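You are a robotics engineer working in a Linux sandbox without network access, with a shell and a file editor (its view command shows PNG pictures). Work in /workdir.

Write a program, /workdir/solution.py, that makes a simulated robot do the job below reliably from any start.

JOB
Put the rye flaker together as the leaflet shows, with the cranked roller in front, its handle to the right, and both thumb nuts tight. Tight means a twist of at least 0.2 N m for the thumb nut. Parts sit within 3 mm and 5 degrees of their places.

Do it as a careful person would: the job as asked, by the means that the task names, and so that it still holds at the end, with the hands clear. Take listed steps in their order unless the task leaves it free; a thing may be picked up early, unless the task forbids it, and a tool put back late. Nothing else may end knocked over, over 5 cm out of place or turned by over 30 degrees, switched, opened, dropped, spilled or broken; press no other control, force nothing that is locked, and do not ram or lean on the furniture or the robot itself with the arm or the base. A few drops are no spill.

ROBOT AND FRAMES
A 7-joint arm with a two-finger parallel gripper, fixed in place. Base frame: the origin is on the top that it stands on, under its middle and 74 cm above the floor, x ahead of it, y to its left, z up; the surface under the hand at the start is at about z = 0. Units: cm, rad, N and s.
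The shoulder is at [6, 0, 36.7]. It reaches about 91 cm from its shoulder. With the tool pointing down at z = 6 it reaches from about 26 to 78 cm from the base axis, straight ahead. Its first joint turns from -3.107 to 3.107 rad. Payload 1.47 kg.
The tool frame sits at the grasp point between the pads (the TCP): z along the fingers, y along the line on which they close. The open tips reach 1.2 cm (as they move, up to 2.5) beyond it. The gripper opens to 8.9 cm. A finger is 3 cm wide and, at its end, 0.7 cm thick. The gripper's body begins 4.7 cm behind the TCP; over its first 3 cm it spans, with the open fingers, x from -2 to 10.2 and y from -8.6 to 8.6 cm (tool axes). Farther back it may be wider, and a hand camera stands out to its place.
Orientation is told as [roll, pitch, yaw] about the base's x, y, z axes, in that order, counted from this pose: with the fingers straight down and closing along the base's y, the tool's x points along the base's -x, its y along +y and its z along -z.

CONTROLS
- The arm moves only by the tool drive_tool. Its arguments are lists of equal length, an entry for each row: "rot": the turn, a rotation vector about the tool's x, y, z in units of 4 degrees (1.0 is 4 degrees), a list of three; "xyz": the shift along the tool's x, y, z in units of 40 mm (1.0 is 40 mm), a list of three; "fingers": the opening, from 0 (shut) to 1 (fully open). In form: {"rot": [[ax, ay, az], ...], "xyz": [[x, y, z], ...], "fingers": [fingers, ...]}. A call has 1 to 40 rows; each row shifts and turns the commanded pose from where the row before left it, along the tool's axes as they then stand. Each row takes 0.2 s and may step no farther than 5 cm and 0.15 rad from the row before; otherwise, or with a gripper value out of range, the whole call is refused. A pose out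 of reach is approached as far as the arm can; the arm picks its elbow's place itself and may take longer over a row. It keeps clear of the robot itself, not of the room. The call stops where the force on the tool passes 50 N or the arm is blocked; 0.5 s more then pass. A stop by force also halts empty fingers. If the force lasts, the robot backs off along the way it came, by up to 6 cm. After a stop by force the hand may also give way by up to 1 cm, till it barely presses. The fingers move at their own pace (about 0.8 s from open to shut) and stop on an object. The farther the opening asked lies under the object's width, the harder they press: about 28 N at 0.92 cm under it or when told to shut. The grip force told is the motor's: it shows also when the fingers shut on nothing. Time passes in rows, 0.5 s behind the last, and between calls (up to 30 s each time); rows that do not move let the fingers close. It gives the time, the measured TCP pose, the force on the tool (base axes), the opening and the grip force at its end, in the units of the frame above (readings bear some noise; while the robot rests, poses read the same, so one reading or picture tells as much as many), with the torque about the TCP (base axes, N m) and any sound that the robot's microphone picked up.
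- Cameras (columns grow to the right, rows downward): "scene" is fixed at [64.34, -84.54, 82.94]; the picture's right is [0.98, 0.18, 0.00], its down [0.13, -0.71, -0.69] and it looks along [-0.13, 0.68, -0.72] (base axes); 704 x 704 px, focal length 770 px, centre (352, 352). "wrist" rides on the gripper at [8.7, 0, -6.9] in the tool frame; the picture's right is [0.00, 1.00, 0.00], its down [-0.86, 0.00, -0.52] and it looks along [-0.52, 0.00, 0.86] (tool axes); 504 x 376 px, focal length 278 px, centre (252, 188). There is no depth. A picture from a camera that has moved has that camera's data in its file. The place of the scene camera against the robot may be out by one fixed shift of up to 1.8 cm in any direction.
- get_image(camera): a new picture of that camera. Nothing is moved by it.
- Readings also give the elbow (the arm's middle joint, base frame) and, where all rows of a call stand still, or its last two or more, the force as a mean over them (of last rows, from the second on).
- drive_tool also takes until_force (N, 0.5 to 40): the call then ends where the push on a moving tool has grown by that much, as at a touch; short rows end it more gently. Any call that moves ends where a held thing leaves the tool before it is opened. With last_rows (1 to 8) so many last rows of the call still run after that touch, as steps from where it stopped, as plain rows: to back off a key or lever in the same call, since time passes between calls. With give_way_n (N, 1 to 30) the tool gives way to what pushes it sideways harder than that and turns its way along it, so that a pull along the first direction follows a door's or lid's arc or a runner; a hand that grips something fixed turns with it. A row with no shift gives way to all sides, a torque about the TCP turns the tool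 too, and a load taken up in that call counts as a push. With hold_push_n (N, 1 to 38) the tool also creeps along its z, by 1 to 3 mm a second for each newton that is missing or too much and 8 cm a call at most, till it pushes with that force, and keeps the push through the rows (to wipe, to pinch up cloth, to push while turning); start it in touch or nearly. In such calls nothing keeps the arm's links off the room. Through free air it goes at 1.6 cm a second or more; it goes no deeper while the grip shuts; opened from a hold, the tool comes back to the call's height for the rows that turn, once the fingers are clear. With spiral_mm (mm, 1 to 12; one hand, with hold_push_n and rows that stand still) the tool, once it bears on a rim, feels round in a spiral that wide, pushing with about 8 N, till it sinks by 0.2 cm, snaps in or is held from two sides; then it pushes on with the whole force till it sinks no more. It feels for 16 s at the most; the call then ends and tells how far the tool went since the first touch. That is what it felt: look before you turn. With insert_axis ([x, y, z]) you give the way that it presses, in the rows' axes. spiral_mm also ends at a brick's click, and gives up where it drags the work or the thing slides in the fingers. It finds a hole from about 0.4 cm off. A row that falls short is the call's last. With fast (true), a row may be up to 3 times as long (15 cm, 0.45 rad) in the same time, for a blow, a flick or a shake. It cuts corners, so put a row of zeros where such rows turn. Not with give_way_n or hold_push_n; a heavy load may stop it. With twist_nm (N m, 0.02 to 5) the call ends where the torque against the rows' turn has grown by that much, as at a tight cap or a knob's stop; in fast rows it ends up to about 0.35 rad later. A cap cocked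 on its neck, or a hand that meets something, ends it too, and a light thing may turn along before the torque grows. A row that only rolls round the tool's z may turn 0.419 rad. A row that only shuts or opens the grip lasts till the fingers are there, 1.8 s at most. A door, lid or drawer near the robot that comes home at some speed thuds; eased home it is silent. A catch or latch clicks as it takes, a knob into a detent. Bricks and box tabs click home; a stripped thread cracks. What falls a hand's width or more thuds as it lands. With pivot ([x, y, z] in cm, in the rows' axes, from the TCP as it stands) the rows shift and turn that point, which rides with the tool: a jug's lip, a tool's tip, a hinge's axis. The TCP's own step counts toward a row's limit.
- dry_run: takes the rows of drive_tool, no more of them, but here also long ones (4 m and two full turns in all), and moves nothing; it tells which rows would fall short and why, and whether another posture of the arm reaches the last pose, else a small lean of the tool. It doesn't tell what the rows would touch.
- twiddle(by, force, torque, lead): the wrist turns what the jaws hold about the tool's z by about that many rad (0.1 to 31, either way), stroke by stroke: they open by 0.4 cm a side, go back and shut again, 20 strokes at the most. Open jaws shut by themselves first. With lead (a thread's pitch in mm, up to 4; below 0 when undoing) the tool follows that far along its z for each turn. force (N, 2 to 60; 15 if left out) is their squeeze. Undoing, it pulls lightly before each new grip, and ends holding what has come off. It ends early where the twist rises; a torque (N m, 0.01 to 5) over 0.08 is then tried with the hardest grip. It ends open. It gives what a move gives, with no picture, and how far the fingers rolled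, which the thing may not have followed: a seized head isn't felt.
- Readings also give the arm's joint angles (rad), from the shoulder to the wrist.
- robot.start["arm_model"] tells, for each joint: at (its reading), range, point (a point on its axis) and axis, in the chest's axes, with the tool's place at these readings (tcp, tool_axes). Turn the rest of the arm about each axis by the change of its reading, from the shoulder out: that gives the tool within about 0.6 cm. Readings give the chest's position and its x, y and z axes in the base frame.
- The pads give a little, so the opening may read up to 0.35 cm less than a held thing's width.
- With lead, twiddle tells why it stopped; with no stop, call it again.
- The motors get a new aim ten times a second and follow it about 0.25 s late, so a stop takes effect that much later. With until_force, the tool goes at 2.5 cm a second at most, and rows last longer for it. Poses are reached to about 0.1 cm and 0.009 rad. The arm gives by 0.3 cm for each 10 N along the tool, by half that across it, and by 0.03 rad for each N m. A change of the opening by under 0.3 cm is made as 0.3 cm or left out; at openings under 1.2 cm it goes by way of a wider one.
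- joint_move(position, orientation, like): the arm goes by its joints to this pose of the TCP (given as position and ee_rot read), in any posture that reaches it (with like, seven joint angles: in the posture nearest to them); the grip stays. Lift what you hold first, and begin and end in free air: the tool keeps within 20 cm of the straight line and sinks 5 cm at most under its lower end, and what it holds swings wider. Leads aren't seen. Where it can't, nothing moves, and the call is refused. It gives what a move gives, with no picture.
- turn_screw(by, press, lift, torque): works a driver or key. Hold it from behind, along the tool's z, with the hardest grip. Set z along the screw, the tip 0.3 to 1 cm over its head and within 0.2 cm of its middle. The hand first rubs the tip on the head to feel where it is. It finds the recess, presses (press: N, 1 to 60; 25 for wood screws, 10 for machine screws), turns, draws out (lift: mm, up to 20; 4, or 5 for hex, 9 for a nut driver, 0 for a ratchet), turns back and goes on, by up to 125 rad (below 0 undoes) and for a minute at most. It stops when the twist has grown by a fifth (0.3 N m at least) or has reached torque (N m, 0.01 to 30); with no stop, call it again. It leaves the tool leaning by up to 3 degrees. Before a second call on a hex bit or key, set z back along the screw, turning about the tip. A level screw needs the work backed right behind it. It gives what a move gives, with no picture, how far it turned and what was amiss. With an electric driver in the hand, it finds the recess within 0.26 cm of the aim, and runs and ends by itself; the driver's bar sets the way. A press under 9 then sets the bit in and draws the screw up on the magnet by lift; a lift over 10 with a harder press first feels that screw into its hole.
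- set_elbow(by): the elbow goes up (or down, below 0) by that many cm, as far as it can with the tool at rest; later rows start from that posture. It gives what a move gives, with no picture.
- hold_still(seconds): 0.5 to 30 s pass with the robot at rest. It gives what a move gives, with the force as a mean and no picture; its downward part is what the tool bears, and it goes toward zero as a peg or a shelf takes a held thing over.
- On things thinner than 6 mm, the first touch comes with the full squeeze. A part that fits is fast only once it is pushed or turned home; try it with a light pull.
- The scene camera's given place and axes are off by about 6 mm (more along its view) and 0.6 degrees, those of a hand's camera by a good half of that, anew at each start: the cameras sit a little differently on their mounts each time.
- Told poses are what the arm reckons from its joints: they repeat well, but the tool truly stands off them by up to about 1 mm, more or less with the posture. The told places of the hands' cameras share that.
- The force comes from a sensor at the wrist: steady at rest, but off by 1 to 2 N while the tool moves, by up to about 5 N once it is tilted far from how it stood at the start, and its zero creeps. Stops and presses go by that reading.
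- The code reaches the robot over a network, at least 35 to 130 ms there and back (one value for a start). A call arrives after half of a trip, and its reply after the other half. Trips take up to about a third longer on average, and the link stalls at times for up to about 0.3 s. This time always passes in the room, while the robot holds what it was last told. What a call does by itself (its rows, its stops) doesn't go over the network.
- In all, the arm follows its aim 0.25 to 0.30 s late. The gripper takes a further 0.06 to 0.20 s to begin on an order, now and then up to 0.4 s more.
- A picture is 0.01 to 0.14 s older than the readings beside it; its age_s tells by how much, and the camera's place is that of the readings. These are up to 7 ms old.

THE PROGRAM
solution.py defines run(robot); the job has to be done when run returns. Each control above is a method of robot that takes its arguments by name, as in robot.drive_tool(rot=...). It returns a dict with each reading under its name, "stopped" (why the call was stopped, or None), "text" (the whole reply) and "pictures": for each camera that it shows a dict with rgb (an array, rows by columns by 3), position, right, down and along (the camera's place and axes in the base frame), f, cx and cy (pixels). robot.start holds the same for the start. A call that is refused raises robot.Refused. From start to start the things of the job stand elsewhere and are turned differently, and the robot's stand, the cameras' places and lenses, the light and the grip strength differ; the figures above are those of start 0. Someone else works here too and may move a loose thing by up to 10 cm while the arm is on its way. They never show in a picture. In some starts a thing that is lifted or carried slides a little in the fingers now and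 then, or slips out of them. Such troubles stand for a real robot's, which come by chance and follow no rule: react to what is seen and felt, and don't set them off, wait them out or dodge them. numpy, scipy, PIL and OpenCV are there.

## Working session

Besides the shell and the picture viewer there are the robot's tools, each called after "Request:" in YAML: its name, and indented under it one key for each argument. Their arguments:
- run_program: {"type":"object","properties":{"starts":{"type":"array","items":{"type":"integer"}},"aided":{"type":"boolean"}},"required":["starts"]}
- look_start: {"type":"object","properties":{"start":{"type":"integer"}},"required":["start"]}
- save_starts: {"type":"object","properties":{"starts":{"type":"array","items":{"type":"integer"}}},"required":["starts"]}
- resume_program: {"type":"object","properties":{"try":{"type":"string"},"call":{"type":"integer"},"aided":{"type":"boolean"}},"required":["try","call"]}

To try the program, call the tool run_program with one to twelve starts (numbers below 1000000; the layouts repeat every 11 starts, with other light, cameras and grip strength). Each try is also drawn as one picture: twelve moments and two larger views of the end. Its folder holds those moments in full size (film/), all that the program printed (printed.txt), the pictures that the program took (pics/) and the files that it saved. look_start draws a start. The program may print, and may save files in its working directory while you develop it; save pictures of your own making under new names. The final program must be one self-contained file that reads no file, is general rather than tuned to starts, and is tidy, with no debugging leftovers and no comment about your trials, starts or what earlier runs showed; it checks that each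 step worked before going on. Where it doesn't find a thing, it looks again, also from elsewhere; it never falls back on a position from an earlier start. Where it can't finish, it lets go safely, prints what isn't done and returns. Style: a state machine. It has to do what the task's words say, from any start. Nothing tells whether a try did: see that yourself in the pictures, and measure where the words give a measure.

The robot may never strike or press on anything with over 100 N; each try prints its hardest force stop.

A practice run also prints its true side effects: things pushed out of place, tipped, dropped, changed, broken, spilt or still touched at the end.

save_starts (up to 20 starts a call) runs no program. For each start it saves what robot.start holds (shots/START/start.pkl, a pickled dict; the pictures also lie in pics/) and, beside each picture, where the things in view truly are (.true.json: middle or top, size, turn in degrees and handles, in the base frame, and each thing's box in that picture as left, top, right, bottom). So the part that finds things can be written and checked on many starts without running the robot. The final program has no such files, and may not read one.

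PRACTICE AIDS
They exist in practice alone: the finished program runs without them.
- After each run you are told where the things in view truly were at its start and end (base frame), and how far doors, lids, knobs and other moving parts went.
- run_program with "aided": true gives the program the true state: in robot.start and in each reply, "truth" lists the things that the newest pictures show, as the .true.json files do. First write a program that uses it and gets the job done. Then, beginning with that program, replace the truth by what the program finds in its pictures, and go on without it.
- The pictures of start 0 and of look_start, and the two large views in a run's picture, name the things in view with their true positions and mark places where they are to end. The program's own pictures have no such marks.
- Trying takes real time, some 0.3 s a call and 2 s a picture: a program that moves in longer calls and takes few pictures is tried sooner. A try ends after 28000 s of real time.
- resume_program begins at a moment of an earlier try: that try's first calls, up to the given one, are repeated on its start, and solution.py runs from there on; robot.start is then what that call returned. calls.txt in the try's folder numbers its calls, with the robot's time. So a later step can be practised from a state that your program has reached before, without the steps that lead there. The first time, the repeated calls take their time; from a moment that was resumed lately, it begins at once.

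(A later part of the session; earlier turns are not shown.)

```bash
cd /workdir && cat src/i_eyes.py src/j_job.py
```

```text
# ---------------------------------------------------------------- finding and measuring

# Rings of pictures round the arm: radius, spacing and offset. The later ones fill the gaps of the first.
SCANS = (((30, 0.7, 0.0), (66, 0.42, 0.0)), ((48, 0.6, 0.3), (80, 0.35, 0.2)), ((20, 0.8, 0.4), (58, 0.4, 0.1)))
SEARCH_ORDER = ("plate", "catcher", "hopper", "cranked roller", "plain roller", "bearing", "panel", "keeper", "nut")


def closest_turn(kind, T, like):
    """Of the poses in which the thing looks as at T, the one nearest to another."""
    count = 360 if kind == "nut" else TURNS[kind]
    return min((T @ spin(2, 2 * PI * k / count) for k in range(count)), key=lambda U: gap(U, like)[1])


class Eyes:
    """Keeps the world up to date from the hand camera's pictures."""

    def __init__(self, hand):
        self.hand, self.world = hand, hand.world
        self.views = []  # the pictures taken since something was last moved
        self.scans = itertools.cycle(SCANS)

    def scan(self):
        """Take pictures of the whole table from high up."""
        hand, world = self.hand, self.world
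        targets = [tuple(placed(spin(2, a), (radius, 0, 0)) + world.joints.shoulder * (1, 1, 0))
                   for radius, spacing, first in next(self.scans) for a in np.arange(first - 2.8, 2.8, spacing)]
        while on_table := [target for target in targets if world.inside_rim(target) > 2]:
            target = min(on_table, key=lambda at: np.linalg.norm(at - hand.arm.tool[:3, 3]))
            targets.remove(target)
            for view in hand.look_at(np.array(target), 46.0):
                self.views.append(view)
                world.add_table(view)

    def look_round(self, at, distance, turns):
        for turn in turns:
            self.views += self.hand.look_at(at, distance, turns=(turn, turn - 0.5, turn + 0.5))

    def spot_leaflet(self):
        """Its foot covers a wide patch of the table, whose top shows before it and to both sides."""
        world, tried = self.world, []
        under = [(x, y, 0) for x in np.linspace(-18, 18, 9) for y in (3, 7, 11)]
        beside = [(x, -2, 0) for x in np.linspace(-20, 20, 11)] + [(s * 23, y, 0) for s in SIDES for y in (0, 4, 8)]
        cells = world.cells()
        cells = cells[(np.abs(world.covered(cells) - 1) < 0.8) & (np.linalg.norm(cells, axis=1) > 25)]
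        for yaw in np.arange(0, 2 * PI, 0.07):
            hidden, shown = (np.mean(world.covered(cells[:, None] + placed(spin(2, yaw), points)) > 1.5, axis=1)
                             for points in (under, beside))
            merit = hidden * (1 - shown)
            tried += [(merit[k], yaw, *cells[k, :2]) for k in np.argsort(merit)[-3:]]
        search, fits = Search("leaflet", self.views), []
        for _, yaw, x, y in sorted(tried, reverse=True):
            T = upright(x, y, yaw)
            if len(fits) < 8 and all(gap(T, U)[0] > 3 or gap(T, U)[1] > 0.15 for U, _ in fits):
                fits.append(search.settle(search.settle(T, 4.0)[0], 1.0))
        T, score = best_of(fits)
        if score > LIKELY:
            world.things.append(Thing("leaflet", T))
            world.square_walls()

    def calibrate(self, frame, views):
        """Fit the camera's mount to pictures of the frame from all sides. False if they don't agree."""
        mount = self.hand.mount
        for start in sorted(itertools.product((0, -0.6, 0.6), repeat=3), key=np.linalg.norm):
            mount[:], T = pose(start), frame.T
            for slack in (0.9, 0.6, 0.3):
                T, score = fit(frame.shape, T, views, slack=slack, calibrate=True)
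            if score > 0.7:
                frame.T = T
                return True
        mount[:] = np.eye(4)
        return False

    def search(self, kind, cells, ways, views, but=(), fallen=False):
        search = Search(kind, views, self.world.shapes(but))
        T, score = search.among(cells, ways)
        if fallen and score > 0:
            U, free = search.settle(T, 0.6, ANYHOW)
            return (U, free) if free > score + 0.05 else (T, score)
        return T, score

    def spot(self, kind, cells, fallen=False):
        """Add a thing of this kind to the world if the pictures show one; a doubtful one is seen from closer."""
        ways = lies(kind) if fallen else [np.eye(4)]
        T, score = self.search(kind, cells, ways, self.views, fallen=fallen)
        if DOUBTFUL < score < (1.0 if fallen else 0.68):
            middle = placed(T, SHAPES[kind].middle)
            self.look_round(middle, 30.0, (-0.9, 0.9))
            T, score = self.search(kind, self.world.cells(middle, 4.0), ways, self.views, fallen=fallen)
        if score > LIKELY:
            self.world.things.append(Thing(kind, T))
            self.world.things[-1].fallen = fallen
        return score > LIKELY

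    def spot_riders(self, carrier):
        """Which of its parts a carrier holds in which slot."""
        world = self.world
        for kind in CARRIED[carrier.kind][0]:
            if kind in world.missing() and (slots := world.free_slots(carrier)):
                T, score = best_of(fit(SHAPES[kind], T, self.views, world.shapes(), 0.4, IN_SLOT, T) for T in slots)
                if score > 0.35 and not Search(kind, self.views, world.shapes()).has_gone(T):
                    world.things.append(Thing(kind, T, carrier))

    def spot_parts(self, cells, fallen):
        """Find the missing parts; `fallen` names the kinds that may lie in any way."""
        world = self.world
        for kind, (kinds, _) in CARRIED.items():
            if set(kinds) & set(world.missing()) - fallen and (world.one(kind) or self.spot(kind, cells)):
                self.spot_riders(world.one(kind))
        for kind in SEARCH_ORDER:
            if kind in fallen or kind not in CARRIER:
                while kind in world.missing() and self.spot(kind, cells, kind in fallen):
                    pass

    def measure(self, thing, view):
        """Bring a thing's pose up to date; False if it is not there."""
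        world = self.world
        if thing.carrier:
            if not self.measure(thing.carrier, view):
                return False
            thing.T, score = fit(thing.shape, thing.T, [view], world.shapes([thing]), 0.3, IN_SLOT, thing.T)
            return score > 0.4
        if thing.kind == "frame" and self.measure_frame(view):
            return True
        search = Search(thing.kind, [view], world.shapes([thing]))
        ways = lies(thing.kind) if thing.fallen else [np.eye(4)]
        middle = thing.middle * (1, 1, 0)
        T, score = best_of([search.settle(thing.T, 0.5)] + [search.near(middle, lie) for lie in ways])
        if score < SURE:
            T, score = best_of([(T, score), self.search(thing.kind, world.cells(middle, 13.0), ways, [view], [thing])])
        if score > LIKELY:
            world.move(thing, closest_turn(thing.kind, T, thing.T))
        return score > LIKELY

    def measure_frame(self, view):
        """Refine the frame's pose if the picture shows enough of it; False if it is not there."""
        frame = self.world.one("frame")
        others = self.world.shapes([frame])
        shown = len(visible_edges(frame.shape, frame.T, view, others)[0])
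        T, score = fit(frame.shape, frame.T, [view], others, 0.35)
        if shown < 250:
            return shown < 60 or score > 0.3
        if score > 0.45:
            self.world.move(frame, T)
        return score > 0.45

    def still_there(self, thing, view):
        T, score = fit(thing.shape, thing.T, [view], self.world.shapes([thing]), 0.4, IN_SEAT)
        return score > 0.35 and gap(T, thing.T)[0] < 0.5

    def notice_changes(self, view, but):
        """Follow the other things that have been moved out of this picture's places. True if there are any."""
        world, changed = self.world, False
        for thing in [thing for thing in world.things if thing not in but and not thing.carrier]:
            if view.sees(thing.middle[None])[0] and thing.kind != "leaflet":
                search = Search(thing.kind, [view], world.shapes([thing, *world.riders(thing)]))
                if search.has_gone(thing.T) and not self.still_there(thing, view):
                    changed = True
                    if not self.measure(thing, view) and thing.kind != "frame":
                        self.hand.lose(thing, thing.middle)
        return changed

    def in_seat(self, thing, step, views):
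        """Whether a part sits in its seat; if not, it gets the pose in which it is seen, or is lost."""
        frame, others = self.world.one("frame"), self.world.shapes([thing])
        out = -frame.T[:3, 1] if step.kind == "catcher" else UP
        seat = closest_turn(thing.kind, frame.T @ pose(step.seat), thing.T)
        fits = [fit(thing.shape, shifted(seat, far * out), views, others, 0.3, IN_SEAT) for far in (0, 0.6, 1.2, 2, 3)]
        T, score = best_of([(fits[0][0], fits[0][1] + 0.08)] + fits[1:])
        far, angle = gap(T, seat)
        if score < 0.4:
            self.hand.lose(thing, seat[:3, 3])
            return False
        swings = thing.kind in ("cranked roller", "plain roller", "nut")
        seated = far < 0.35 and (angle < 0.07 or swings)
        thing.T = seat if seated else T
        return seated


# ---------------------------------------------------------------- the job

MOST_TRIES = 20  # plans and troubles in one step


class Job:
    """The state machine. Each state is a method that returns the next state; a Trouble leads to `recover`."""

    def __init__(self, robot):
        self.robot, self.hand = robot, Hand(robot)
        self.arm, self.world, self.planner = self.hand.arm, self.hand.world, self.hand.planner
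        self.eyes = Eyes(self.hand)
        self.step = self.thing = self.grip = self.path = None
        self.parking = False  # the thing in hand is only to be set down elsewhere
        self.fallen = set()  # the kinds of which a part may have fallen
        self.tries = collections.Counter()

    def run(self):
        state = self.rise
        while state:
            try:
                state = state()
            except (Trouble, self.robot.Refused) as trouble:
                print("trouble:", trouble)
                state = self.recover

    @property
    def frame(self):
        return self.world.one("frame")

    def seat(self, height=0.0):
        """The pose of the part that far over its seat."""
        return shifted(self.frame.T @ self.path[-1], height * UP)

    # ------------------------------------------------------------ getting to know the table

    def rise(self):
        """Bring the hand high over the table, away from the walls and from the arm itself."""
        arm, world = self.arm, self.world
        world.add_table(View(self.robot.start["pictures"]["scene"]))
        cells = world.cells(radius=55.0)
        cramped = np.maximum(18 - world.inside_rim(cells), 0) + np.maximum(38 - arm.joints.radius(cells.T), 0)
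        start = cells[np.argmin(np.linalg.norm(cells - arm.aim[:3, 3], axis=1) + 5 * cramped)]
        for x, y in (arm.aim[:2, 3], start[:2]):
            arm.line(pose((x, y, 36.0), arm.aim[:3, :3]))
        return self.survey

    def survey(self):
        """Look over the table for the leaflet and the frame."""
        eyes, world = self.eyes, self.world
        self.tries[None] += 4
        eyes.scan()
        if not world.one("leaflet"):
            eyes.spot_leaflet()
        if not world.one("leaflet"):
            raise Trouble("the leaflet was not found")
        world.unknown = 11.0
        T, score = eyes.search("frame", world.cells(), [np.eye(4)], eyes.views)
        if score < DOUBTFUL:
            raise Trouble("the frame was not found")
        world.things.append(Thing("frame", T))
        return self.calibrate

    def calibrate(self):
        """See the frame from all sides; that tells how the camera sits on the hand."""
        eyes, frame, leaflet, views = self.eyes, self.frame, self.world.one("leaflet"), []
        for turn in (-2.4, -0.8, 0.8, 2.4):
            views += self.hand.look_at(frame.at + 7 * UP, 22.0, turns=(turn, 0.8 * turn, 1.15 * turn), pitches=(0, 0.2))
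        eyes.views += views
        if len(views) < 3 or not eyes.calibrate(frame, views):
            self.world.forget(frame)
            raise Trouble("the frame does not look as it should")
        leaflet.T = Search("leaflet", eyes.views).settle(leaflet.T, 1.0)[0]
        return self.find

    def find(self):
        """Look for the missing parts: where one was lost, then all over the table, then lying in any way."""
        eyes, world, lost = self.eyes, self.world, self.hand.lost
        world.unknown, self.hand.lost = 11.0, None
        if lost is not None:
            eyes.look_round(lost, 36.0, (0, -1.6, 1.6))
        eyes.spot_parts(world.cells() if lost is None else world.cells(lost, 25.0), self.fallen)
        for scan in range(3):
            if world.missing():
                eyes.scan()
                eyes.spot_parts(world.cells(), self.fallen | set(world.missing() if scan else ()))
        world.unknown, eyes.views = 8.5, []
        if world.missing():
            print("not found:", ", ".join(world.missing()))
        return self.choose

    # ------------------------------------------------------------ taking a part

    def choose(self):
        """Take up the leaflet's next step."""
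        self.step = next((step for step in STEPS if step not in self.world.seated), None)
        if self.step is None:
            return self.inspect
        return self.plan if self.world.loose(self.step.kind) else self.give_up

    def plan(self):
        """Choose a part and a grip; a part may first have to go to a better place."""
        self.tries[self.step] += 1
        if self.hand.lost is not None:
            return self.find
        if self.tries[self.step] > MOST_TRIES:
            return self.give_up
        self.thing = self.world.loose(self.step.kind)[0]
        if self.thing.kind == "catcher" and self.thing.carrier:
            return self.push
        move = self.planner.move_for(self.step)
        if move is None:
            print(f"no way to bring the {self.step.kind} to its seat")
            return self.give_up
        self.thing, self.grip, self.parking = move
        return self.reach

    def reach(self):
        """Go over the part and look at it once more: it or a neighbour may have been moved."""
        thing, grip, before = self.thing, self.grip, self.thing.T
        self.arm.grip(grip.opening)
        self.hand.travel(backed(grip.tool(before), APPROACH))
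        view = self.hand.look()
        if not self.eyes.measure(thing, view):
            self.hand.lose(thing if thing.carrier in (None, self.frame) else thing.carrier, thing.middle)
            raise Trouble(f"the {thing.kind} is not where it was")
        far, angle = gap(before, thing.T)
        if self.eyes.notice_changes(view, [thing, thing.carrier]) or far > 1.5 or angle > 0.3:
            return self.plan
        return self.take if np.isfinite(self.planner.pick_cost(thing, thing.T, grip)) else self.plan

    def take(self):
        """Come down round the part, grip it and lift it clear."""
        hand, thing = self.hand, self.thing
        tool = self.grip.tool(thing.T)
        hand.line(backed(tool, 5.5))
        if hand.feel(backed(tool, 4.0), 5.0, 2.5) or not self.eyes.still_there(thing, hand.look()):
            raise Trouble(f"the {thing.kind} is no longer before the fingers")
        if hand.feel(tool, 5.0, 2.5) and gap(self.arm.tool, tool)[0] > 0.2:
            raise Trouble(f"the fingers met something on the way to the {thing.kind}")
        guided = thing.carrier is self.frame
        hand.close_on(thing, self.grip)
        if not guided:
            hand.line(shifted(tool, LIFT * UP), speed=8.0)
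        elif hand.feel(shifted(tool, (self.step.entry + 0.6) * UP), 10.0, 2.5):
            return self.screw if thing.kind == "nut" else self.insert
        return self.park if self.parking else self.carry

    def park(self):
        """Set the part down on a free place, or in its rest or holder."""
        hand, thing, grip = self.hand, self.thing, self.grip
        seating = self.planner.seating(thing, self.step) if thing.kind == self.step.kind else ()
        place = self.planner.parking(thing, thing.T, grip, seating) or self.planner.parking(thing, thing.T, grip, ())
        if place is None:
            raise Trouble(f"no place to set the {thing.kind} down")
        T, carrier = place
        hand.travel(grip.tool(shifted(T, 5 * UP)))
        hand.unloaded = self.arm.rest()
        view = hand.look()
        with contextlib.suppress(Trouble):  # a part that hangs askew is set down all the same
            hand.follow_slide(view)
        if carrier:
            slot = inverse(carrier.T) @ T
            self.eyes.measure(carrier, view)
            T = carrier.T @ slot
        hand.bring(shifted(T, LIFT * UP), speed=8.0, settle=1)
        hand.lead(T, 0.5 if carrier else 1.2)
        hand.let_go(T, carrier)
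        return self.plan

    # ------------------------------------------------------------ seating it

    def carry(self):
        """Bring the part over its seat."""
        planner, thing = self.planner, self.thing
        self.path = planner.way_in(thing, planner.ways_in(thing, self.step), self.grip)[1]
        if self.path is None:
            return self.park
        self.hand.travel(self.grip.tool(self.frame.T @ self.path[0]))
        return self.align

    def align(self):
        """Measure the part and the frame in one picture, from high up and again just over the guides."""
        hand = self.hand
        hand.unloaded = self.arm.rest()
        for height in (1.1, 0.7):
            view = hand.look()
            slid = hand.follow_slide(view)
            if not self.eyes.measure_frame(view):
                if not self.eyes.measure(self.frame, view):
                    raise Trouble("the frame is not where it was")
                return self.back_out
            if slid and self.planner.way_in(self.thing, [(0, self.path)], self.grip)[1] is None:
                return self.back_out
            hand.bring(shifted(self.frame.T @ self.path[1], (self.step.entry + height) * UP), speed=8.0, settle=2)
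        return {"catcher": self.slide, "nut": self.screw}.get(self.step.kind, self.insert)

    def insert(self):
        self.hand.lead(self.seat(), min(1.3, self.step.entry - 0.5))
        self.hand.let_go(self.seat(), self.frame)
        return self.check

    def slide(self):
        """Lower the catcher before its rails and slide it in as far as the hand can go."""
        hand, start = self.hand, self.frame.T @ self.path[1]
        hand.lead(shifted(start, -0.1 * UP), 0.6)
        hand.line(shifted(self.arm.aim, 0.15 * UP))
        hand.lead(self.seat(), 0.3, self.frame.T[:3, 1], beyond=0.0)
        hand.let_go(self.seat(-0.1), self.frame)
        return self.push

    def push(self):
        """Push the catcher home."""
        hand, catcher = self.hand, self.thing
        tools = self.planner.shove(placed(inverse(self.frame.T), catcher.at)[1], [catcher], 0.2)
        if tools is None:
            raise Trouble("no room to push the catcher")
        above, start, end, away = tools
        self.arm.grip(STRADDLE)
        hand.travel(above)
        if hand.feel(start, 5.0, 2.5):
            raise Trouble("the fingers met something before the catcher")
        hand.feel(end, 4.0 + self.tries[self.step], 2.0)
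        hand.line(away, speed=10.0, settle=1)
        return self.check

    def screw(self):
        """Put the nut on its stud and turn it till it is tight."""
        self.hand.lead(self.seat(THREAD_START), 0.55)
        twist = 0.0
        for _ in range(6):
            twist = max(twist, self.arm.tighten())
            if twist > 0.8 * NUT_TWIST:
                break
        self.hand.gripped = 0.0
        self.hand.let_go(self.seat(), self.frame)
        if twist < TIGHT:
            raise Trouble("the nut does not come tight")
        return self.check

    def check(self):
        """See that the part sits in its seat."""
        view = self.hand.look()
        self.eyes.measure_frame(view)
        if not self.eyes.in_seat(self.thing, self.step, [view]):
            raise Trouble(f"the {self.thing.kind} does not sit in its seat")
        self.world.seated[self.step] = self.thing
        return self.choose

    # ------------------------------------------------------------ troubles and the end

    def recover(self):
        """Get clear of whatever went wrong, and go on from what is known now."""
        arm, hand = self.arm, self.hand
        self.tries[self.step] += 2
        if self.tries[self.step] > MOST_TRIES:
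            return self.give_up
        if self.step is None:
            return self.find if self.frame else self.survey
        if hand.load:
            return self.back_out
        if self.thing not in self.world.things and self.thing.carrier in (None, self.frame):
            self.fallen.add(self.thing.kind)
        arm.grip(max(arm.opening, arm.width, self.grip.loose))
        if arm.aim[2, 3] < STUD_TOP + 4:
            arm.feel(backed(arm.aim, APPROACH), 10.0)
        return self.plan

    def back_out(self):
        """Draw the held part out of its guides; try again once, and after that grip it anew."""
        arm, frame = self.arm, self.frame
        self.tries[self.step] += 1
        rise = STUD_TOP + 1.5 - self.planner.lowest(arm.aim, arm.width, self.hand.load)
        if np.linalg.norm((arm.aim[:3, 3] - frame.at)[:2]) > 18:
            rise = LIFT
        self.hand.feel(shifted(arm.aim, max(rise, 0.5) * UP), 20.0, 2.5)
        return self.park if self.parking or self.tries[self.step] % 6 < 3 else self.carry

    def inspect(self):
        """Look at the whole flaker from two sides, with the hand well clear."""
        eyes, world = self.eyes, self.world
        eyes.look_round(self.frame.at + 10 * UP, 30.0, (-1.2, 1.2))
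        views, eyes.views = eyes.views, []
        for step, thing in list(world.seated.items()):
            shown = sum(len(visible_edges(thing.shape, thing.T, view, world.shapes([thing]))[0]) for view in views)
            if shown > 100 and not eyes.in_seat(thing, step, views):
                del world.seated[step]
                return self.choose
        print("the flaker is together")
        return None

    def give_up(self):
        """Set down what is held, go clear and tell what is left."""
        arm, hand = self.arm, self.hand
        try:
            if hand.load:
                self.park()
        except (Trouble, self.robot.Refused):
            if hand.load:
                arm.feel(shifted(arm.aim, -arm.aim[2, 3] * UP), 4.0)
                arm.grip(self.grip.loose)
        arm.feel(shifted(arm.aim, APPROACH * UP), 10.0)
        print("not done:", ", ".join(step.kind for step in STEPS if step not in self.world.seated))
        return None


def run(robot):
    Job(robot).run()
```

```bash
cd /workdir && cat w/dbg.py w/drop.py w/dropall.py w/L.py w/ed.py w/show.py w/lg.sh w/t9.py w/t28.py w/t29.py
```

```text
import pickle, time, sys
np.set_printoptions(precision=2, suppress=True, linewidth=200)
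_LOG = open('log.txt', 'w')
def log(*a): print(*a, file=_LOG, flush=True)
_print = print
def print(*a, **k):
    _print(*a, **k)
    if 'file' not in k: _print('>>>', *a, file=_LOG, flush=True)
_shots = []
class Spy:
    def __init__(s, r): s.r = r; s.start = r.start; s.Refused = r.Refused; s.n = 0; s.job = None
    def __getattr__(s, name):
        def f(**k):
            try: o = getattr(s.r, name)(**k)
            except s.r.Refused as e:
                s.n += 1; log(s.n, name, 'REFUSED', e); raise
            s.n += 1
            if name == 'get_image':
                p = dict(o['pictures'][k['camera']]); j = s.job
                p.update(tag='%d %s' % (s.n, j.state), cam=k['camera'], truth=o.get('truth'), width=j.arm.width, n=s.n, state=j.state, mount=j.hand.mount.copy() if j.step else j.hand.mount,
                         things=[(t.kind, t.T.copy()) for t in j.world.things], held=j.hand.load and (j.thing.kind, j.grip.hold.copy()), held_index=j.hand.load and j.world.things.index(j.thing))
                _shots.append(p); log(s.n, 'picture', len(_shots) - 1)
            elif 'position' in o:
                opt = {a: b for a, b in k.items() if a not in ('rot', 'xyz', 'fingers', 'position', 'orientation', 'like', 'insert_axis')}
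                log(s.n, name[:5], len(k.get('xyz', [])), opt or '', 't', o['time'], np.array(o['position']), 'F', np.array(o['ft_force']), 'w', o['width'], o['grasp_force'],
                    'q', np.round(o['joint angles'], 1) if name == 'joint_move' else '', (o['stopped'] or '')[:90], {a: b for a, b in o.items() if a not in KEYS and 'stopped' not in a} or '')
                if name == 'twiddle' or 'spiral_mm' in k: log('   TEXT', o['text'].split('chest axes')[-1].split('\n', 1)[-1].replace('\n', ' | '), o['ft_torque'])
            return o
        return f
KEYS = ('stopped', 'text', 'time', 'position', 'ee_rot', 'ft_force', 'ft_torque', 'width', 'grasp_force', 'joint angles', 'elbow', 'chest position', 'chest axes', 'pictures', 'truth', 'mean force', "joints allow a turn about the tool's z of")
def _wrap(name):
    f = getattr(Job, name)
    def g(self):
        self.state = name; t0 = time.process_time()
        log('==', name, self.step and self.step.kind, self.thing and self.thing.kind)
        try: return f(self)
        finally:
            if time.process_time() - t0 > 3: log('   cpu', round(time.process_time() - t0, 1))
            if name == 'find': log('   ', ' | '.join('%s %s %d' % (t.kind, t.at[:2], np.degrees(yaw_of(t.T))) for t in self.world.things), 'missing', self.world.missing())
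            if name == 'plan' and self.grip: log('    grip tilt %d w %.1f cost %.2f park %s at %s' % (np.degrees(np.arccos(min(1, -self.grip.tool(self.thing.T)[2, 2]))), self.grip.width, self.grip.cost, self.parking, self.thing.at))
            if name == 'calibrate': log('    mount', self.hand.mount[:3, 3], np.degrees(turn_vector(self.hand.mount[:3, :3])))
    setattr(Job, name, g)
for _n in STATES if 'STATES' in globals() else 'rise survey calibrate plan reach take park carry align insert slide push screw check recover back_out find inspect give_up'.split():
    if hasattr(Job, _n): _wrap(_n)
_fit = fit
_names = {id(v): k for k, v in SHAPES.items()}
def fit(shape, T, views, others=(), slack=0.6, play=ON_TABLE, about=None, calibrate=False):
    U, sc = _fit(shape, T, views, others, slack, play, about, calibrate)
    if sys._getframe(1).f_code.co_name not in ('settle', 'spot_riders', '<genexpr>'):
        A = T if about is None else about
        log('    fit', _names.get(id(shape)), 'score %.2f' % sc, 'd', A[:3, :3].T @ (U[:3, 3] - T[:3, 3]), 'r', np.degrees(A[:3, :3].T @ turn_vector(U[:3, :3] @ T[:3, :3].T)))
    return U, sc
_among = Search.among
def among(self, cells, ways):
    T, sc = _among(self, cells, ways); log('    among', self.kind, '%.2f' % sc, T[:3, 3], 'up %.2f' % T[2, 2]); return T, sc
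Search.among = among
_measure = Eyes.measure
def measure(self, thing, view):
    T = thing.T; ok = _measure(self, thing, view); log('    measure', thing.kind, ok, thing.at - T[:3, 3], round(np.degrees(gap(T, thing.T)[1]), 1), err(thing)); return ok
Eyes.measure = measure
_in_seat = Eyes.in_seat
def in_seat(self, thing, step, views):
    ok = _in_seat(self, thing, step, views); log('    in_seat', thing.kind, ok, err(thing)); return ok
Eyes.in_seat = in_seat
KIND={'flaker frame':'frame','enamel catcher':'catcher','bronze bearing':'bearing','black keeper':'keeper','green panel':'panel','cranked roller':'cranked roller','plain roller':'plain roller','top plate':'plate','copper hopper':'hopper','thumb nut':'nut','panel holder':'holder','roller rest':'rest','leaflet':'leaflet'}
def err(thing):
    if not _shots or not _shots[-1]['truth']: return ''
    c = [t for t in _shots[-1]['truth'] if KIND.get(t['name']) == thing.kind]
    if not c: return ''
    mid = placed(thing.T, thing.shape.middle)
    t = min(c, key=lambda t: np.linalg.norm(mid - t['centre']))
    n = TURNS[thing.kind]
    return 'ERR %s %.1f tilt %.1f/%s' % (thing.T[:3, :3].T @ (mid - t['centre']), np.degrees(wrap((yaw_of(thing.T) - np.radians(t['yaw'])) * n) / n), np.degrees(np.arccos(min(1, thing.T[2, 2]))), t['tilt'])
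_mh = Hand.follow_slide
def follow_slide(self, view):
    r = _mh(self, view); log('    hold', 'SLID' if r else '', err(self.load[0])); return r
Hand.follow_slide = follow_slide
_mf = Eyes.measure_frame
def measure_frame(self, view):
    r = _mf(self, view); F = self.world.one('frame'); log('    frame', r, F.at, round(np.degrees(yaw_of(F.T)), 2), err(F)); return r
Eyes.measure_frame = measure_frame
def run(robot):
    spy = Spy(robot); job = spy.job = Job(spy); job.state = ''
    try: job.run()
    finally:
        pickle.dump(_shots, open('shots.pkl', 'wb'))
        pickle.dump({k: v for k, v in robot.start.items()}, open('start.pkl', 'wb'))


# fault injection: open the fingers once for each chosen part, just after it has been lifted
_dropped = set()
_travel = Hand.travel
def travel(self, goal, detour=True):
    if self.load and self.load[0].kind in DROP and self.load[0].kind not in _dropped:
        arm = self.arm; _dropped.add(self.load[0].kind); keep = arm.opening
        up = self.planner.route(arm.aim, arm.q, goal, arm.width, self.load)
        for T in (up[0] if up else []): self.line(T)
        log('!! drop', self.load[0].kind, arm.aim[:3, 3])
        arm.grip(arm.width + 0.5); arm.rest(2); arm.grip(keep); arm.rest(2); self.check_load()
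    return _travel(self, goal, detour)
Hand.travel = travel
DROP = set(PINCHES)
import os; os.environ['OPENBLAS_NUM_THREADS']='1'
import sys,glob,pickle,json,time; sys.path.insert(0,'/workdir/w')
from vw import load, mont
for f in sorted(glob.glob('/workdir/src/[a-z]_*.py')): exec(compile(open(f).read(),f,'exec'))
np.set_printoptions(precision=2,suppress=True,linewidth=170)
exec('def draw'+open('/workdir/w/dims.py').read().split('def draw')[1].split('def fitdims')[0])
def start(s): return pickle.load(open(f'/workdir/shots/{s}/start.pkl','rb'))
KIND={'flaker frame':'frame','enamel catcher':'catcher','bronze bearing':'bearing','black keeper':'keeper','green panel':'panel','cranked roller':'cranked roller','plain roller':'plain roller','top plate':'plate','copper hopper':'hopper','thumb nut':'nut','panel holder':'holder','roller rest':'rest','leaflet':'leaflet'}
def true_pose(t):
    k=KIND.get(t['name']); 
    if k is None: return None,None
    c=np.array(t['centre'],float); T=upright(c[0],c[1],np.radians(t['yaw']),t['foot_top_z'][0])
    if k=='frame': T=T@pose((0,2.25,0))
    if k=='catcher': T=T@pose((0,1,0))
    if k=='leaflet': T=T@pose((0,-9.65,0))
    if 'roller' in k: T[:3,3]=t['handles'][0]
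    return k,T
def truths(shots):
    d={}
    for p in shots:
        for t in p['truth'] or []: d[(t['name'],tuple(np.round(np.array(t['centre'])/2)))]=t
    return [true_pose(t) for t in d.values() if t['name'] in KIND]
def topview(items,F,ext=28,k=10,label=''):
    im=np.full((2*ext*k,2*ext*k,3),255,np.uint8); B=inverse(F)
    for g in range(-25,26,5):
        c=int((ext+g)*k); cv2.line(im,(c,0),(c,2*ext*k),(225,225,225)); cv2.line(im,(0,c),(2*ext*k,c),(225,225,225))
    for shape,T in items:
        for so in shape.solids:
            P=placed(B@T,so.corners)[:,:2]*(1,-1)
            cv2.polylines(im,[cv2.convexHull(((P+ext)*k).astype(np.int32))],True,(150,60,0),1)
    r=placed(B,(6,0,0))[:2]*(1,-1); cv2.line(im,(ext*k,ext*k),tuple(((r+ext)*k).astype(int)),(0,0,255))
    cv2.putText(im,label,(5,20),0,.7,(0,0,0),2); return im
def rebuild(run,i):
    sh=load(run+'/'); p=sh[i]; st=pickle.load(open('/workdir/runs/%s/start.pkl'%run,'rb')); J=Joints(st); W=World(J); P=Planner(W)
    W.add_table(View(st['pictures']['scene']))
    for o in sh:
        if o['state'] in ('survey','gather','find'): W.add_table(View(o))
    W.things=[Thing(k,T) for k,T in p['things']]
    if W.one('leaflet'): W.square_walls()
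    F=W.one('frame')
    for t in W.things:
        for c in W.things:
            if c.kind in CARRIED and t.kind in CARRIED[c.kind][0] and np.linalg.norm((t.at-c.at)[:2])<5: t.carrier=c
        if F and t is not F and any(s.kind==t.kind and np.linalg.norm(placed(F.T,s.seat)-t.at)<.5 for s in STEPS): t.carrier=F
    for s in STEPS:
        for t in W.things:
            if F and s.kind==t.kind and np.linalg.norm(placed(F.T,s.seat)-t.at)<.5: W.seated[s]=t
    return sh,J,W,P
def view(p):
    v=View(p,p['mount'].copy()); v.tool=v.told@inverse(HAND_CAMERA); v.blockers=[(finger_shape(p['width']),v.tool),(STAND,np.eye(4))]; return v
def sub(f,a,b):
    f='/workdir/src/'+f if '/' not in f else f
    s=open(f).read(); assert s.count(a)==1,(f,a,s.count(a)); open(f,'w').write(s.replace(a,b))
def cut(f,a,b,new):
    f='/workdir/src/'+f if '/' not in f else f
    s=open(f).read(); i=s.index(a); j=s.index(b,i) if b else len(s); open(f,'w').write(s[:i]+new+s[j:])
exec(open('/workdir/w/L.py').read())
# show.py run idx[,idx..] [k] [raw]
sh=load(sys.argv[1]+'/'); ims=[]
k=float(sys.argv[3]) if len(sys.argv)>3 else 1.5
for i in map(int,sys.argv[2].split(',')):
    p=sh[i]; v=View(p,p['mount'] if p['cam']=='wrist' else None)
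    tool=v.told@inverse(HAND_CAMERA); v.blockers=[(finger_shape(p['width']),tool)] if p['cam']=='wrist' else []
    items=[(SHAPES[a],T) for a,T in p['things']]
    if p['held']:
        H=tool@p['held'][1]; c=[j for j,(a,T) in enumerate(p['things']) if a==p['held'][0]]
        j=p.get('held_index',c[0]); items[j]=(items[j][0],H)
    im=cv2.resize(np.ascontiguousarray(v.rgb[:,:,::-1]),None,fx=k,fy=k,interpolation=cv2.INTER_CUBIC)
    if 'raw' not in sys.argv:
      for shape,T in items:
        P,_=visible_edges(shape,T,v,[o for o in items if o[1] is not T])
        for a in (v.project(placed(T,P))+.5)*k-.5: cv2.circle(im,(int(a[0]*8),int(a[1]*8)),6,(255,0,255),-1,cv2.LINE_AA,3)
    cv2.putText(im,'%d: %s'%(i,p['tag']),(3,14),0,.5,(0,255,255)); ims.append(im)
n=2 if k>1.1 else 3
while len(ims)%n and len(ims)>n: ims.append(ims[0]*0)
cv2.imwrite('/workdir/w/a.png',np.vstack([np.hstack(ims[i:i+n]) for i in range(0,len(ims),n)]))
#!/bin/bash
# lg.sh run from-pattern
sed -n "/$2/,\$p" /workdir/runs/$1/log.txt | grep -v "^[0-9]* drive 1  " | sed 's/stopped in row/stop r/; s/the force on the tool changed by as much as was asked.*/force/; s/until_force/uf/; s/ q  / /' | cut -c1-${3:-170}
exec(open('/workdir/w/L.py').read())
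def layout(s):
    sh=load('007_start%d/'%s); tr=truths(sh); J=Joints(start(s)); W=World(J); P=Planner(W)
    for p in sh:
        if p['tag']!='scene0': W.add_table(View(p))
    W.things=[Thing(k,T) for k,T in tr]; W.square_walls(); F=W.one('frame'); W.unknown=8.5
    for t in W.things:
        if 'roller' in t.kind: t.carrier=W.one('rest')
        if t.kind=='panel': t.carrier=W.one('holder')
    return J,W,P,F
def go(P,now,goal,width,load):
    q=P.joints.solve(now)
    if q is None: q=P.joints.solve(now,P.joints.solve(shifted(now,-3*UP)))
    if q is None: print('NOQ',end=' '); return goal
    r=P.route(now,q,goal,width,load)
    if r is None: print('NOROUTE',end=' ')
    elif len(r[0])>2 or len(r[2])>2: print('bend%d,%d'%(len(r[0]),len(r[2])),end=' ')
    return goal
def do(P,W,F,step,now):
    t0=time.time()
    for rep in range(4):
        r=P.move_for(step)
        if not r: break
        t,g,park=r; go(P,now,backed(g.tool(t.T),APPROACH),g.opening,None); now=shifted(g.tool(t.T),LIFT*UP); t.carrier=None
        if not park: break
        print('(park %s p%.0f w%.1f)'%(t.kind[:4],np.degrees(np.arccos(min(1,-now[2,2]))),g.width),end=' ')
        T,c=P.parking(t,t.T,g,P.seating(t,step) if t.kind==step.kind else ()); go(P,now,g.tool(shifted(T,5*UP)),g.width,(t,g)); t.T,t.carrier=T,c; now=shifted(g.tool(T),7*UP)
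    if r and not r[2]:
        c,path=P.way_in(t,P.ways_in(t,step),g); go(P,now,g.tool(F.T@path[0]),g.width,(t,g)); now=shifted(g.tool(F.T@path[-1]),7*UP)
        print('%s p%.0f w%.1f %s%.0fs |'%(step.kind[:4],np.degrees(np.arccos(min(1,-now[2,2]))),g.width,'y%.1f,%.1f '%(path[1][1,3],path[2][1,3]) if step.kind=='catcher' else '',time.time()-t0),end=' ',flush=True)
    else: t=W.loose(step.kind)[0]; print('%s FAIL %.0fs |'%(step.kind,time.time()-t0),end=' ',flush=True)
    t.T=F.T@pose(step.seat); t.carrier=F; W.seated[step]=t
    return now
if sys.argv[0].endswith('t9.py'):
  for s in map(int,sys.argv[1:]):
    J,W,P,F=layout(s); print('\n',s,end=' '); now=tool_pose(F.at+30*UP,J.bearing(F.at)+PI)
    for step in STEPS: now=do(P,W,F,step,now)
exec(open('/workdir/w/t9.py').read())
rng=np.random.default_rng(int(sys.argv[1]))
s=int(sys.argv[1])
for k,step in enumerate(STEPS):
    if k and STEPS[k-1].kind==step.kind: continue
    for n,lie in enumerate(lies(step.kind)):
        if n==0 and step.kind not in CARRIER: continue
        J,W,P,F=layout(s); now=tool_pose(F.at+30*UP,J.bearing(F.at)+PI)
        for st in STEPS[:k]:
            t=W.loose(st.kind)[0]; t.T=F.T@pose(st.seat); t.carrier=F; W.seated[st]=t
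        parts=W.loose(step.kind); t=parts[0]
        for o in parts[1:]: W.things.remove(o)
        t.carrier=None
        for _ in range(200):
            at=t.at+rng.normal(0,6,3); T=upright(at[0],at[1],rng.uniform(0,6.3))@lie
            if W.room(t.shape,T,[t])>0.5: break
        t.T=T
        print('\n',s,step.kind,n,'r%.0f'%J.radius(t.at),end=' '); do(P,W,F,step,now)
exec(open('/workdir/w/t9.py').read())
J,W,P,F=layout(9)
for t in list(W.things):
    if t.kind in PINCHES and t.kind not in CARRIER: W.things.remove(t)
at=next(P.free_spots(Thing('plate',pose((45,0,0)))))
print(at,J.radius(at))
for kind in sys.argv[1:]:
  for n,lie in enumerate(lies(kind)):
    if n==0 and kind not in CARRIER: continue
    for yaw in (0,0.8,1.6,2.4,3.2,4.7):
        t=W.one(kind) or Thing(kind,np.eye(4)); t.carrier=None
        if t not in W.things: W.things.append(t)
        t.T=upright(at[0],at[1],J.bearing(at)+yaw)@lie
        gs=grips(PINCHES[kind],t.T); ok=[g for g in gs if np.isfinite(P.pick_cost(t,t.T,g))]
        pk=[g for g in ok if P.parking(t,t.T,g,())]
        print(kind,n,yaw,len(gs),len(ok),len(pk),[('w%.1f p%d'%(g.width,np.degrees(np.arccos(min(1,-g.tool(t.T)[2,2]))))) for g in ok])
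    if kind not in CARRIER: W.things.remove(t)
  W.things=[o for o in W.things if o is not t]
```

```bash
cd /workdir && grep -lE "has left the fingers" runs/*/printed.txt; for r in 018_start9 018_start4 018_start3 018_start2; do echo "--- $r"; grep -E ">>>|!!" runs/$r/log.txt | cut -c1-150 | head -20; done; tail -30 runs/018_start9/log.txt | cut -c1-220
```

```text
runs/013_start3/printed.txt
runs/014_start7/printed.txt
runs/018_start2/printed.txt
runs/018_start3/printed.txt
runs/018_start4/printed.txt
runs/018_start9/printed.txt
--- 018_start9
!! drop catcher [36.34 20.33 13.05]
>>> trouble: the catcher has left the fingers
>>> no way to bring the catcher to its seat
>>> not done: catcher, bearing, bearing, cranked roller, plain roller, keeper, keeper, panel, panel, plate, nut, nut, hopper
--- 018_start4
!! drop catcher [76.95 26.46 13.46]
>>> trouble: the catcher has left the fingers
!! drop bearing [47.74 30.23 13.48]
>>> trouble: the bearing has left the fingers
!! drop cranked roller [ 41.43 -12.95  17.99]
>>> trouble: the cranked roller has left the fingers
>>> not found: cranked roller
>>> not done: cranked roller, plain roller, keeper, keeper, panel, panel, plate, nut, nut, hopper
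--- 018_start3
!! drop catcher [46.69 61.75 13.3 ]
>>> trouble: the catcher has left the fingers
>>> trouble: the bearing is no longer before the fingers
!! drop bearing [18.66 34.44 13.48]
>>> trouble: the bearing has left the fingers
!! drop cranked roller [38.32  4.96 17.96]
>>> trouble: the cranked roller has left the fingers
>>> not found: cranked roller
>>> not done: cranked roller, plain roller, keeper, keeper, panel, panel, plate, nut, nut, hopper
--- 018_start2
!! drop catcher [47.43 13.95 13.04]
>>> trouble: the catcher has left the fingers
!! drop bearing [48.11 26.86 13.49]
>>> trouble: the bearing has left the fingers
!! drop cranked roller [ 39.18 -14.27  17.96]
>>> trouble: the cranked roller has left the fingers
>>> not found: cranked roller
>>> not done: cranked roller, plain roller, keeper, keeper, panel, panel, plate, nut, nut, hopper
61 drive 15 {'until_force': 10.0} t 106.5 [36.36 20.39 20.12] F [ 0.  -0.3 -0.6] w 6.52 0.0 q   
== plan catcher catcher
    grip tilt 0 w 5.6 cost 0.18 park False at [39.11 17.73  0.01]
== find catcher catcher
62 drive 1  t 107.7 [36.36 20.38 20.11] F [ 0.1 -0.2 -0.7] w 8.88 0.1 q   
63 joint 0  t 110.7 [36.59 20.49 26.71] F [-0.1  0.  -0.2] w 8.88 0.1 q [ 0.6 -0.4  0.   2.7  0.   0.6 -0. ]  
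64 picture 16
65 drive 1  t 111.7 [36.59 20.49 26.69] F [-0.3 -0.1 -0.2] w 8.88 0.1 q   
66 joint 0  t 115.0 [33.59 24.61 26.2 ] F [ 0.   0.8 -0.5] w 8.88 0.0 q [ 0.8 -0.1  0.1  2.4 -0.4  1.1  2.2]  
67 picture 17
68 drive 1  t 116.0 [33.59 24.6  26.19] F [ 0.2  0.7 -0.3] w 8.88 0.0 q   
69 joint 0  t 121.8 [39.28 16.29 26.17] F [ 0.3 -0.5  0.3] w 8.88 0.1 q [ 0.3 -0.1 -0.1  2.4  0.5  1.1 -2.2]  
70 picture 18
    among catcher 0.87 [37.76 17.86  2.8 ] up -0.00
71 drive 1  t 125.2 [39.26 16.31 26.17] F [ 0.5 -0.6  0. ] w 8.88 0.1 q   
72 joint 0  t 130.5 [31.58 18.7  22.96] F [-0.3  0.8  0.1] w 8.88 0.0 q [ 0.6 -0.5  0.2  2.9 -0.5  0.7  1.6]  
73 picture 19
74 drive 1  t 131.5 [31.58 18.7  22.96] F [-0.2  0.7  0.1] w 8.88 0.0 q   
75 joint 0  t 136.1 [35.37 11.84 22.97] F [ 0.3 -0.2  0.4] w 8.88 0.0 q [ 0.4 -0.5 -0.2  2.9  0.5  0.7 -1.6]  
76 picture 20
    among catcher 0.88 [37.71 17.9   2.8 ] up 0.00
   cpu 6.3
    leaflet [75.9  -4.66] -46 | frame [ 39.32 -20.39] -50 | rest [ 74.78 -16.73] 122 | cranked roller [ 71.57 -18.82] -57 | plain roller [ 78.06 -14.67] 122 | holder [49.2   7.41] 157 | panel [48.05  4.87] -22 | panel [5
== plan catcher catcher
>>> no way to bring the catcher to its seat
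   cpu 7.7
    grip tilt 89 w 5.6 cost 0.18 park False at [37.71 17.9   2.8 ]
== give_up catcher catcher
77 drive 14 {'until_force': 10.0} t 150.6 [35.36 11.91 29.99] F [-0.4 -0.2  0.3] w 8.88 0.1 q   
>>> not done: catcher, bearing, bearing, cranked roller, plain roller, keeper, keeper, panel, panel, plate, nut, nut, hopper
```

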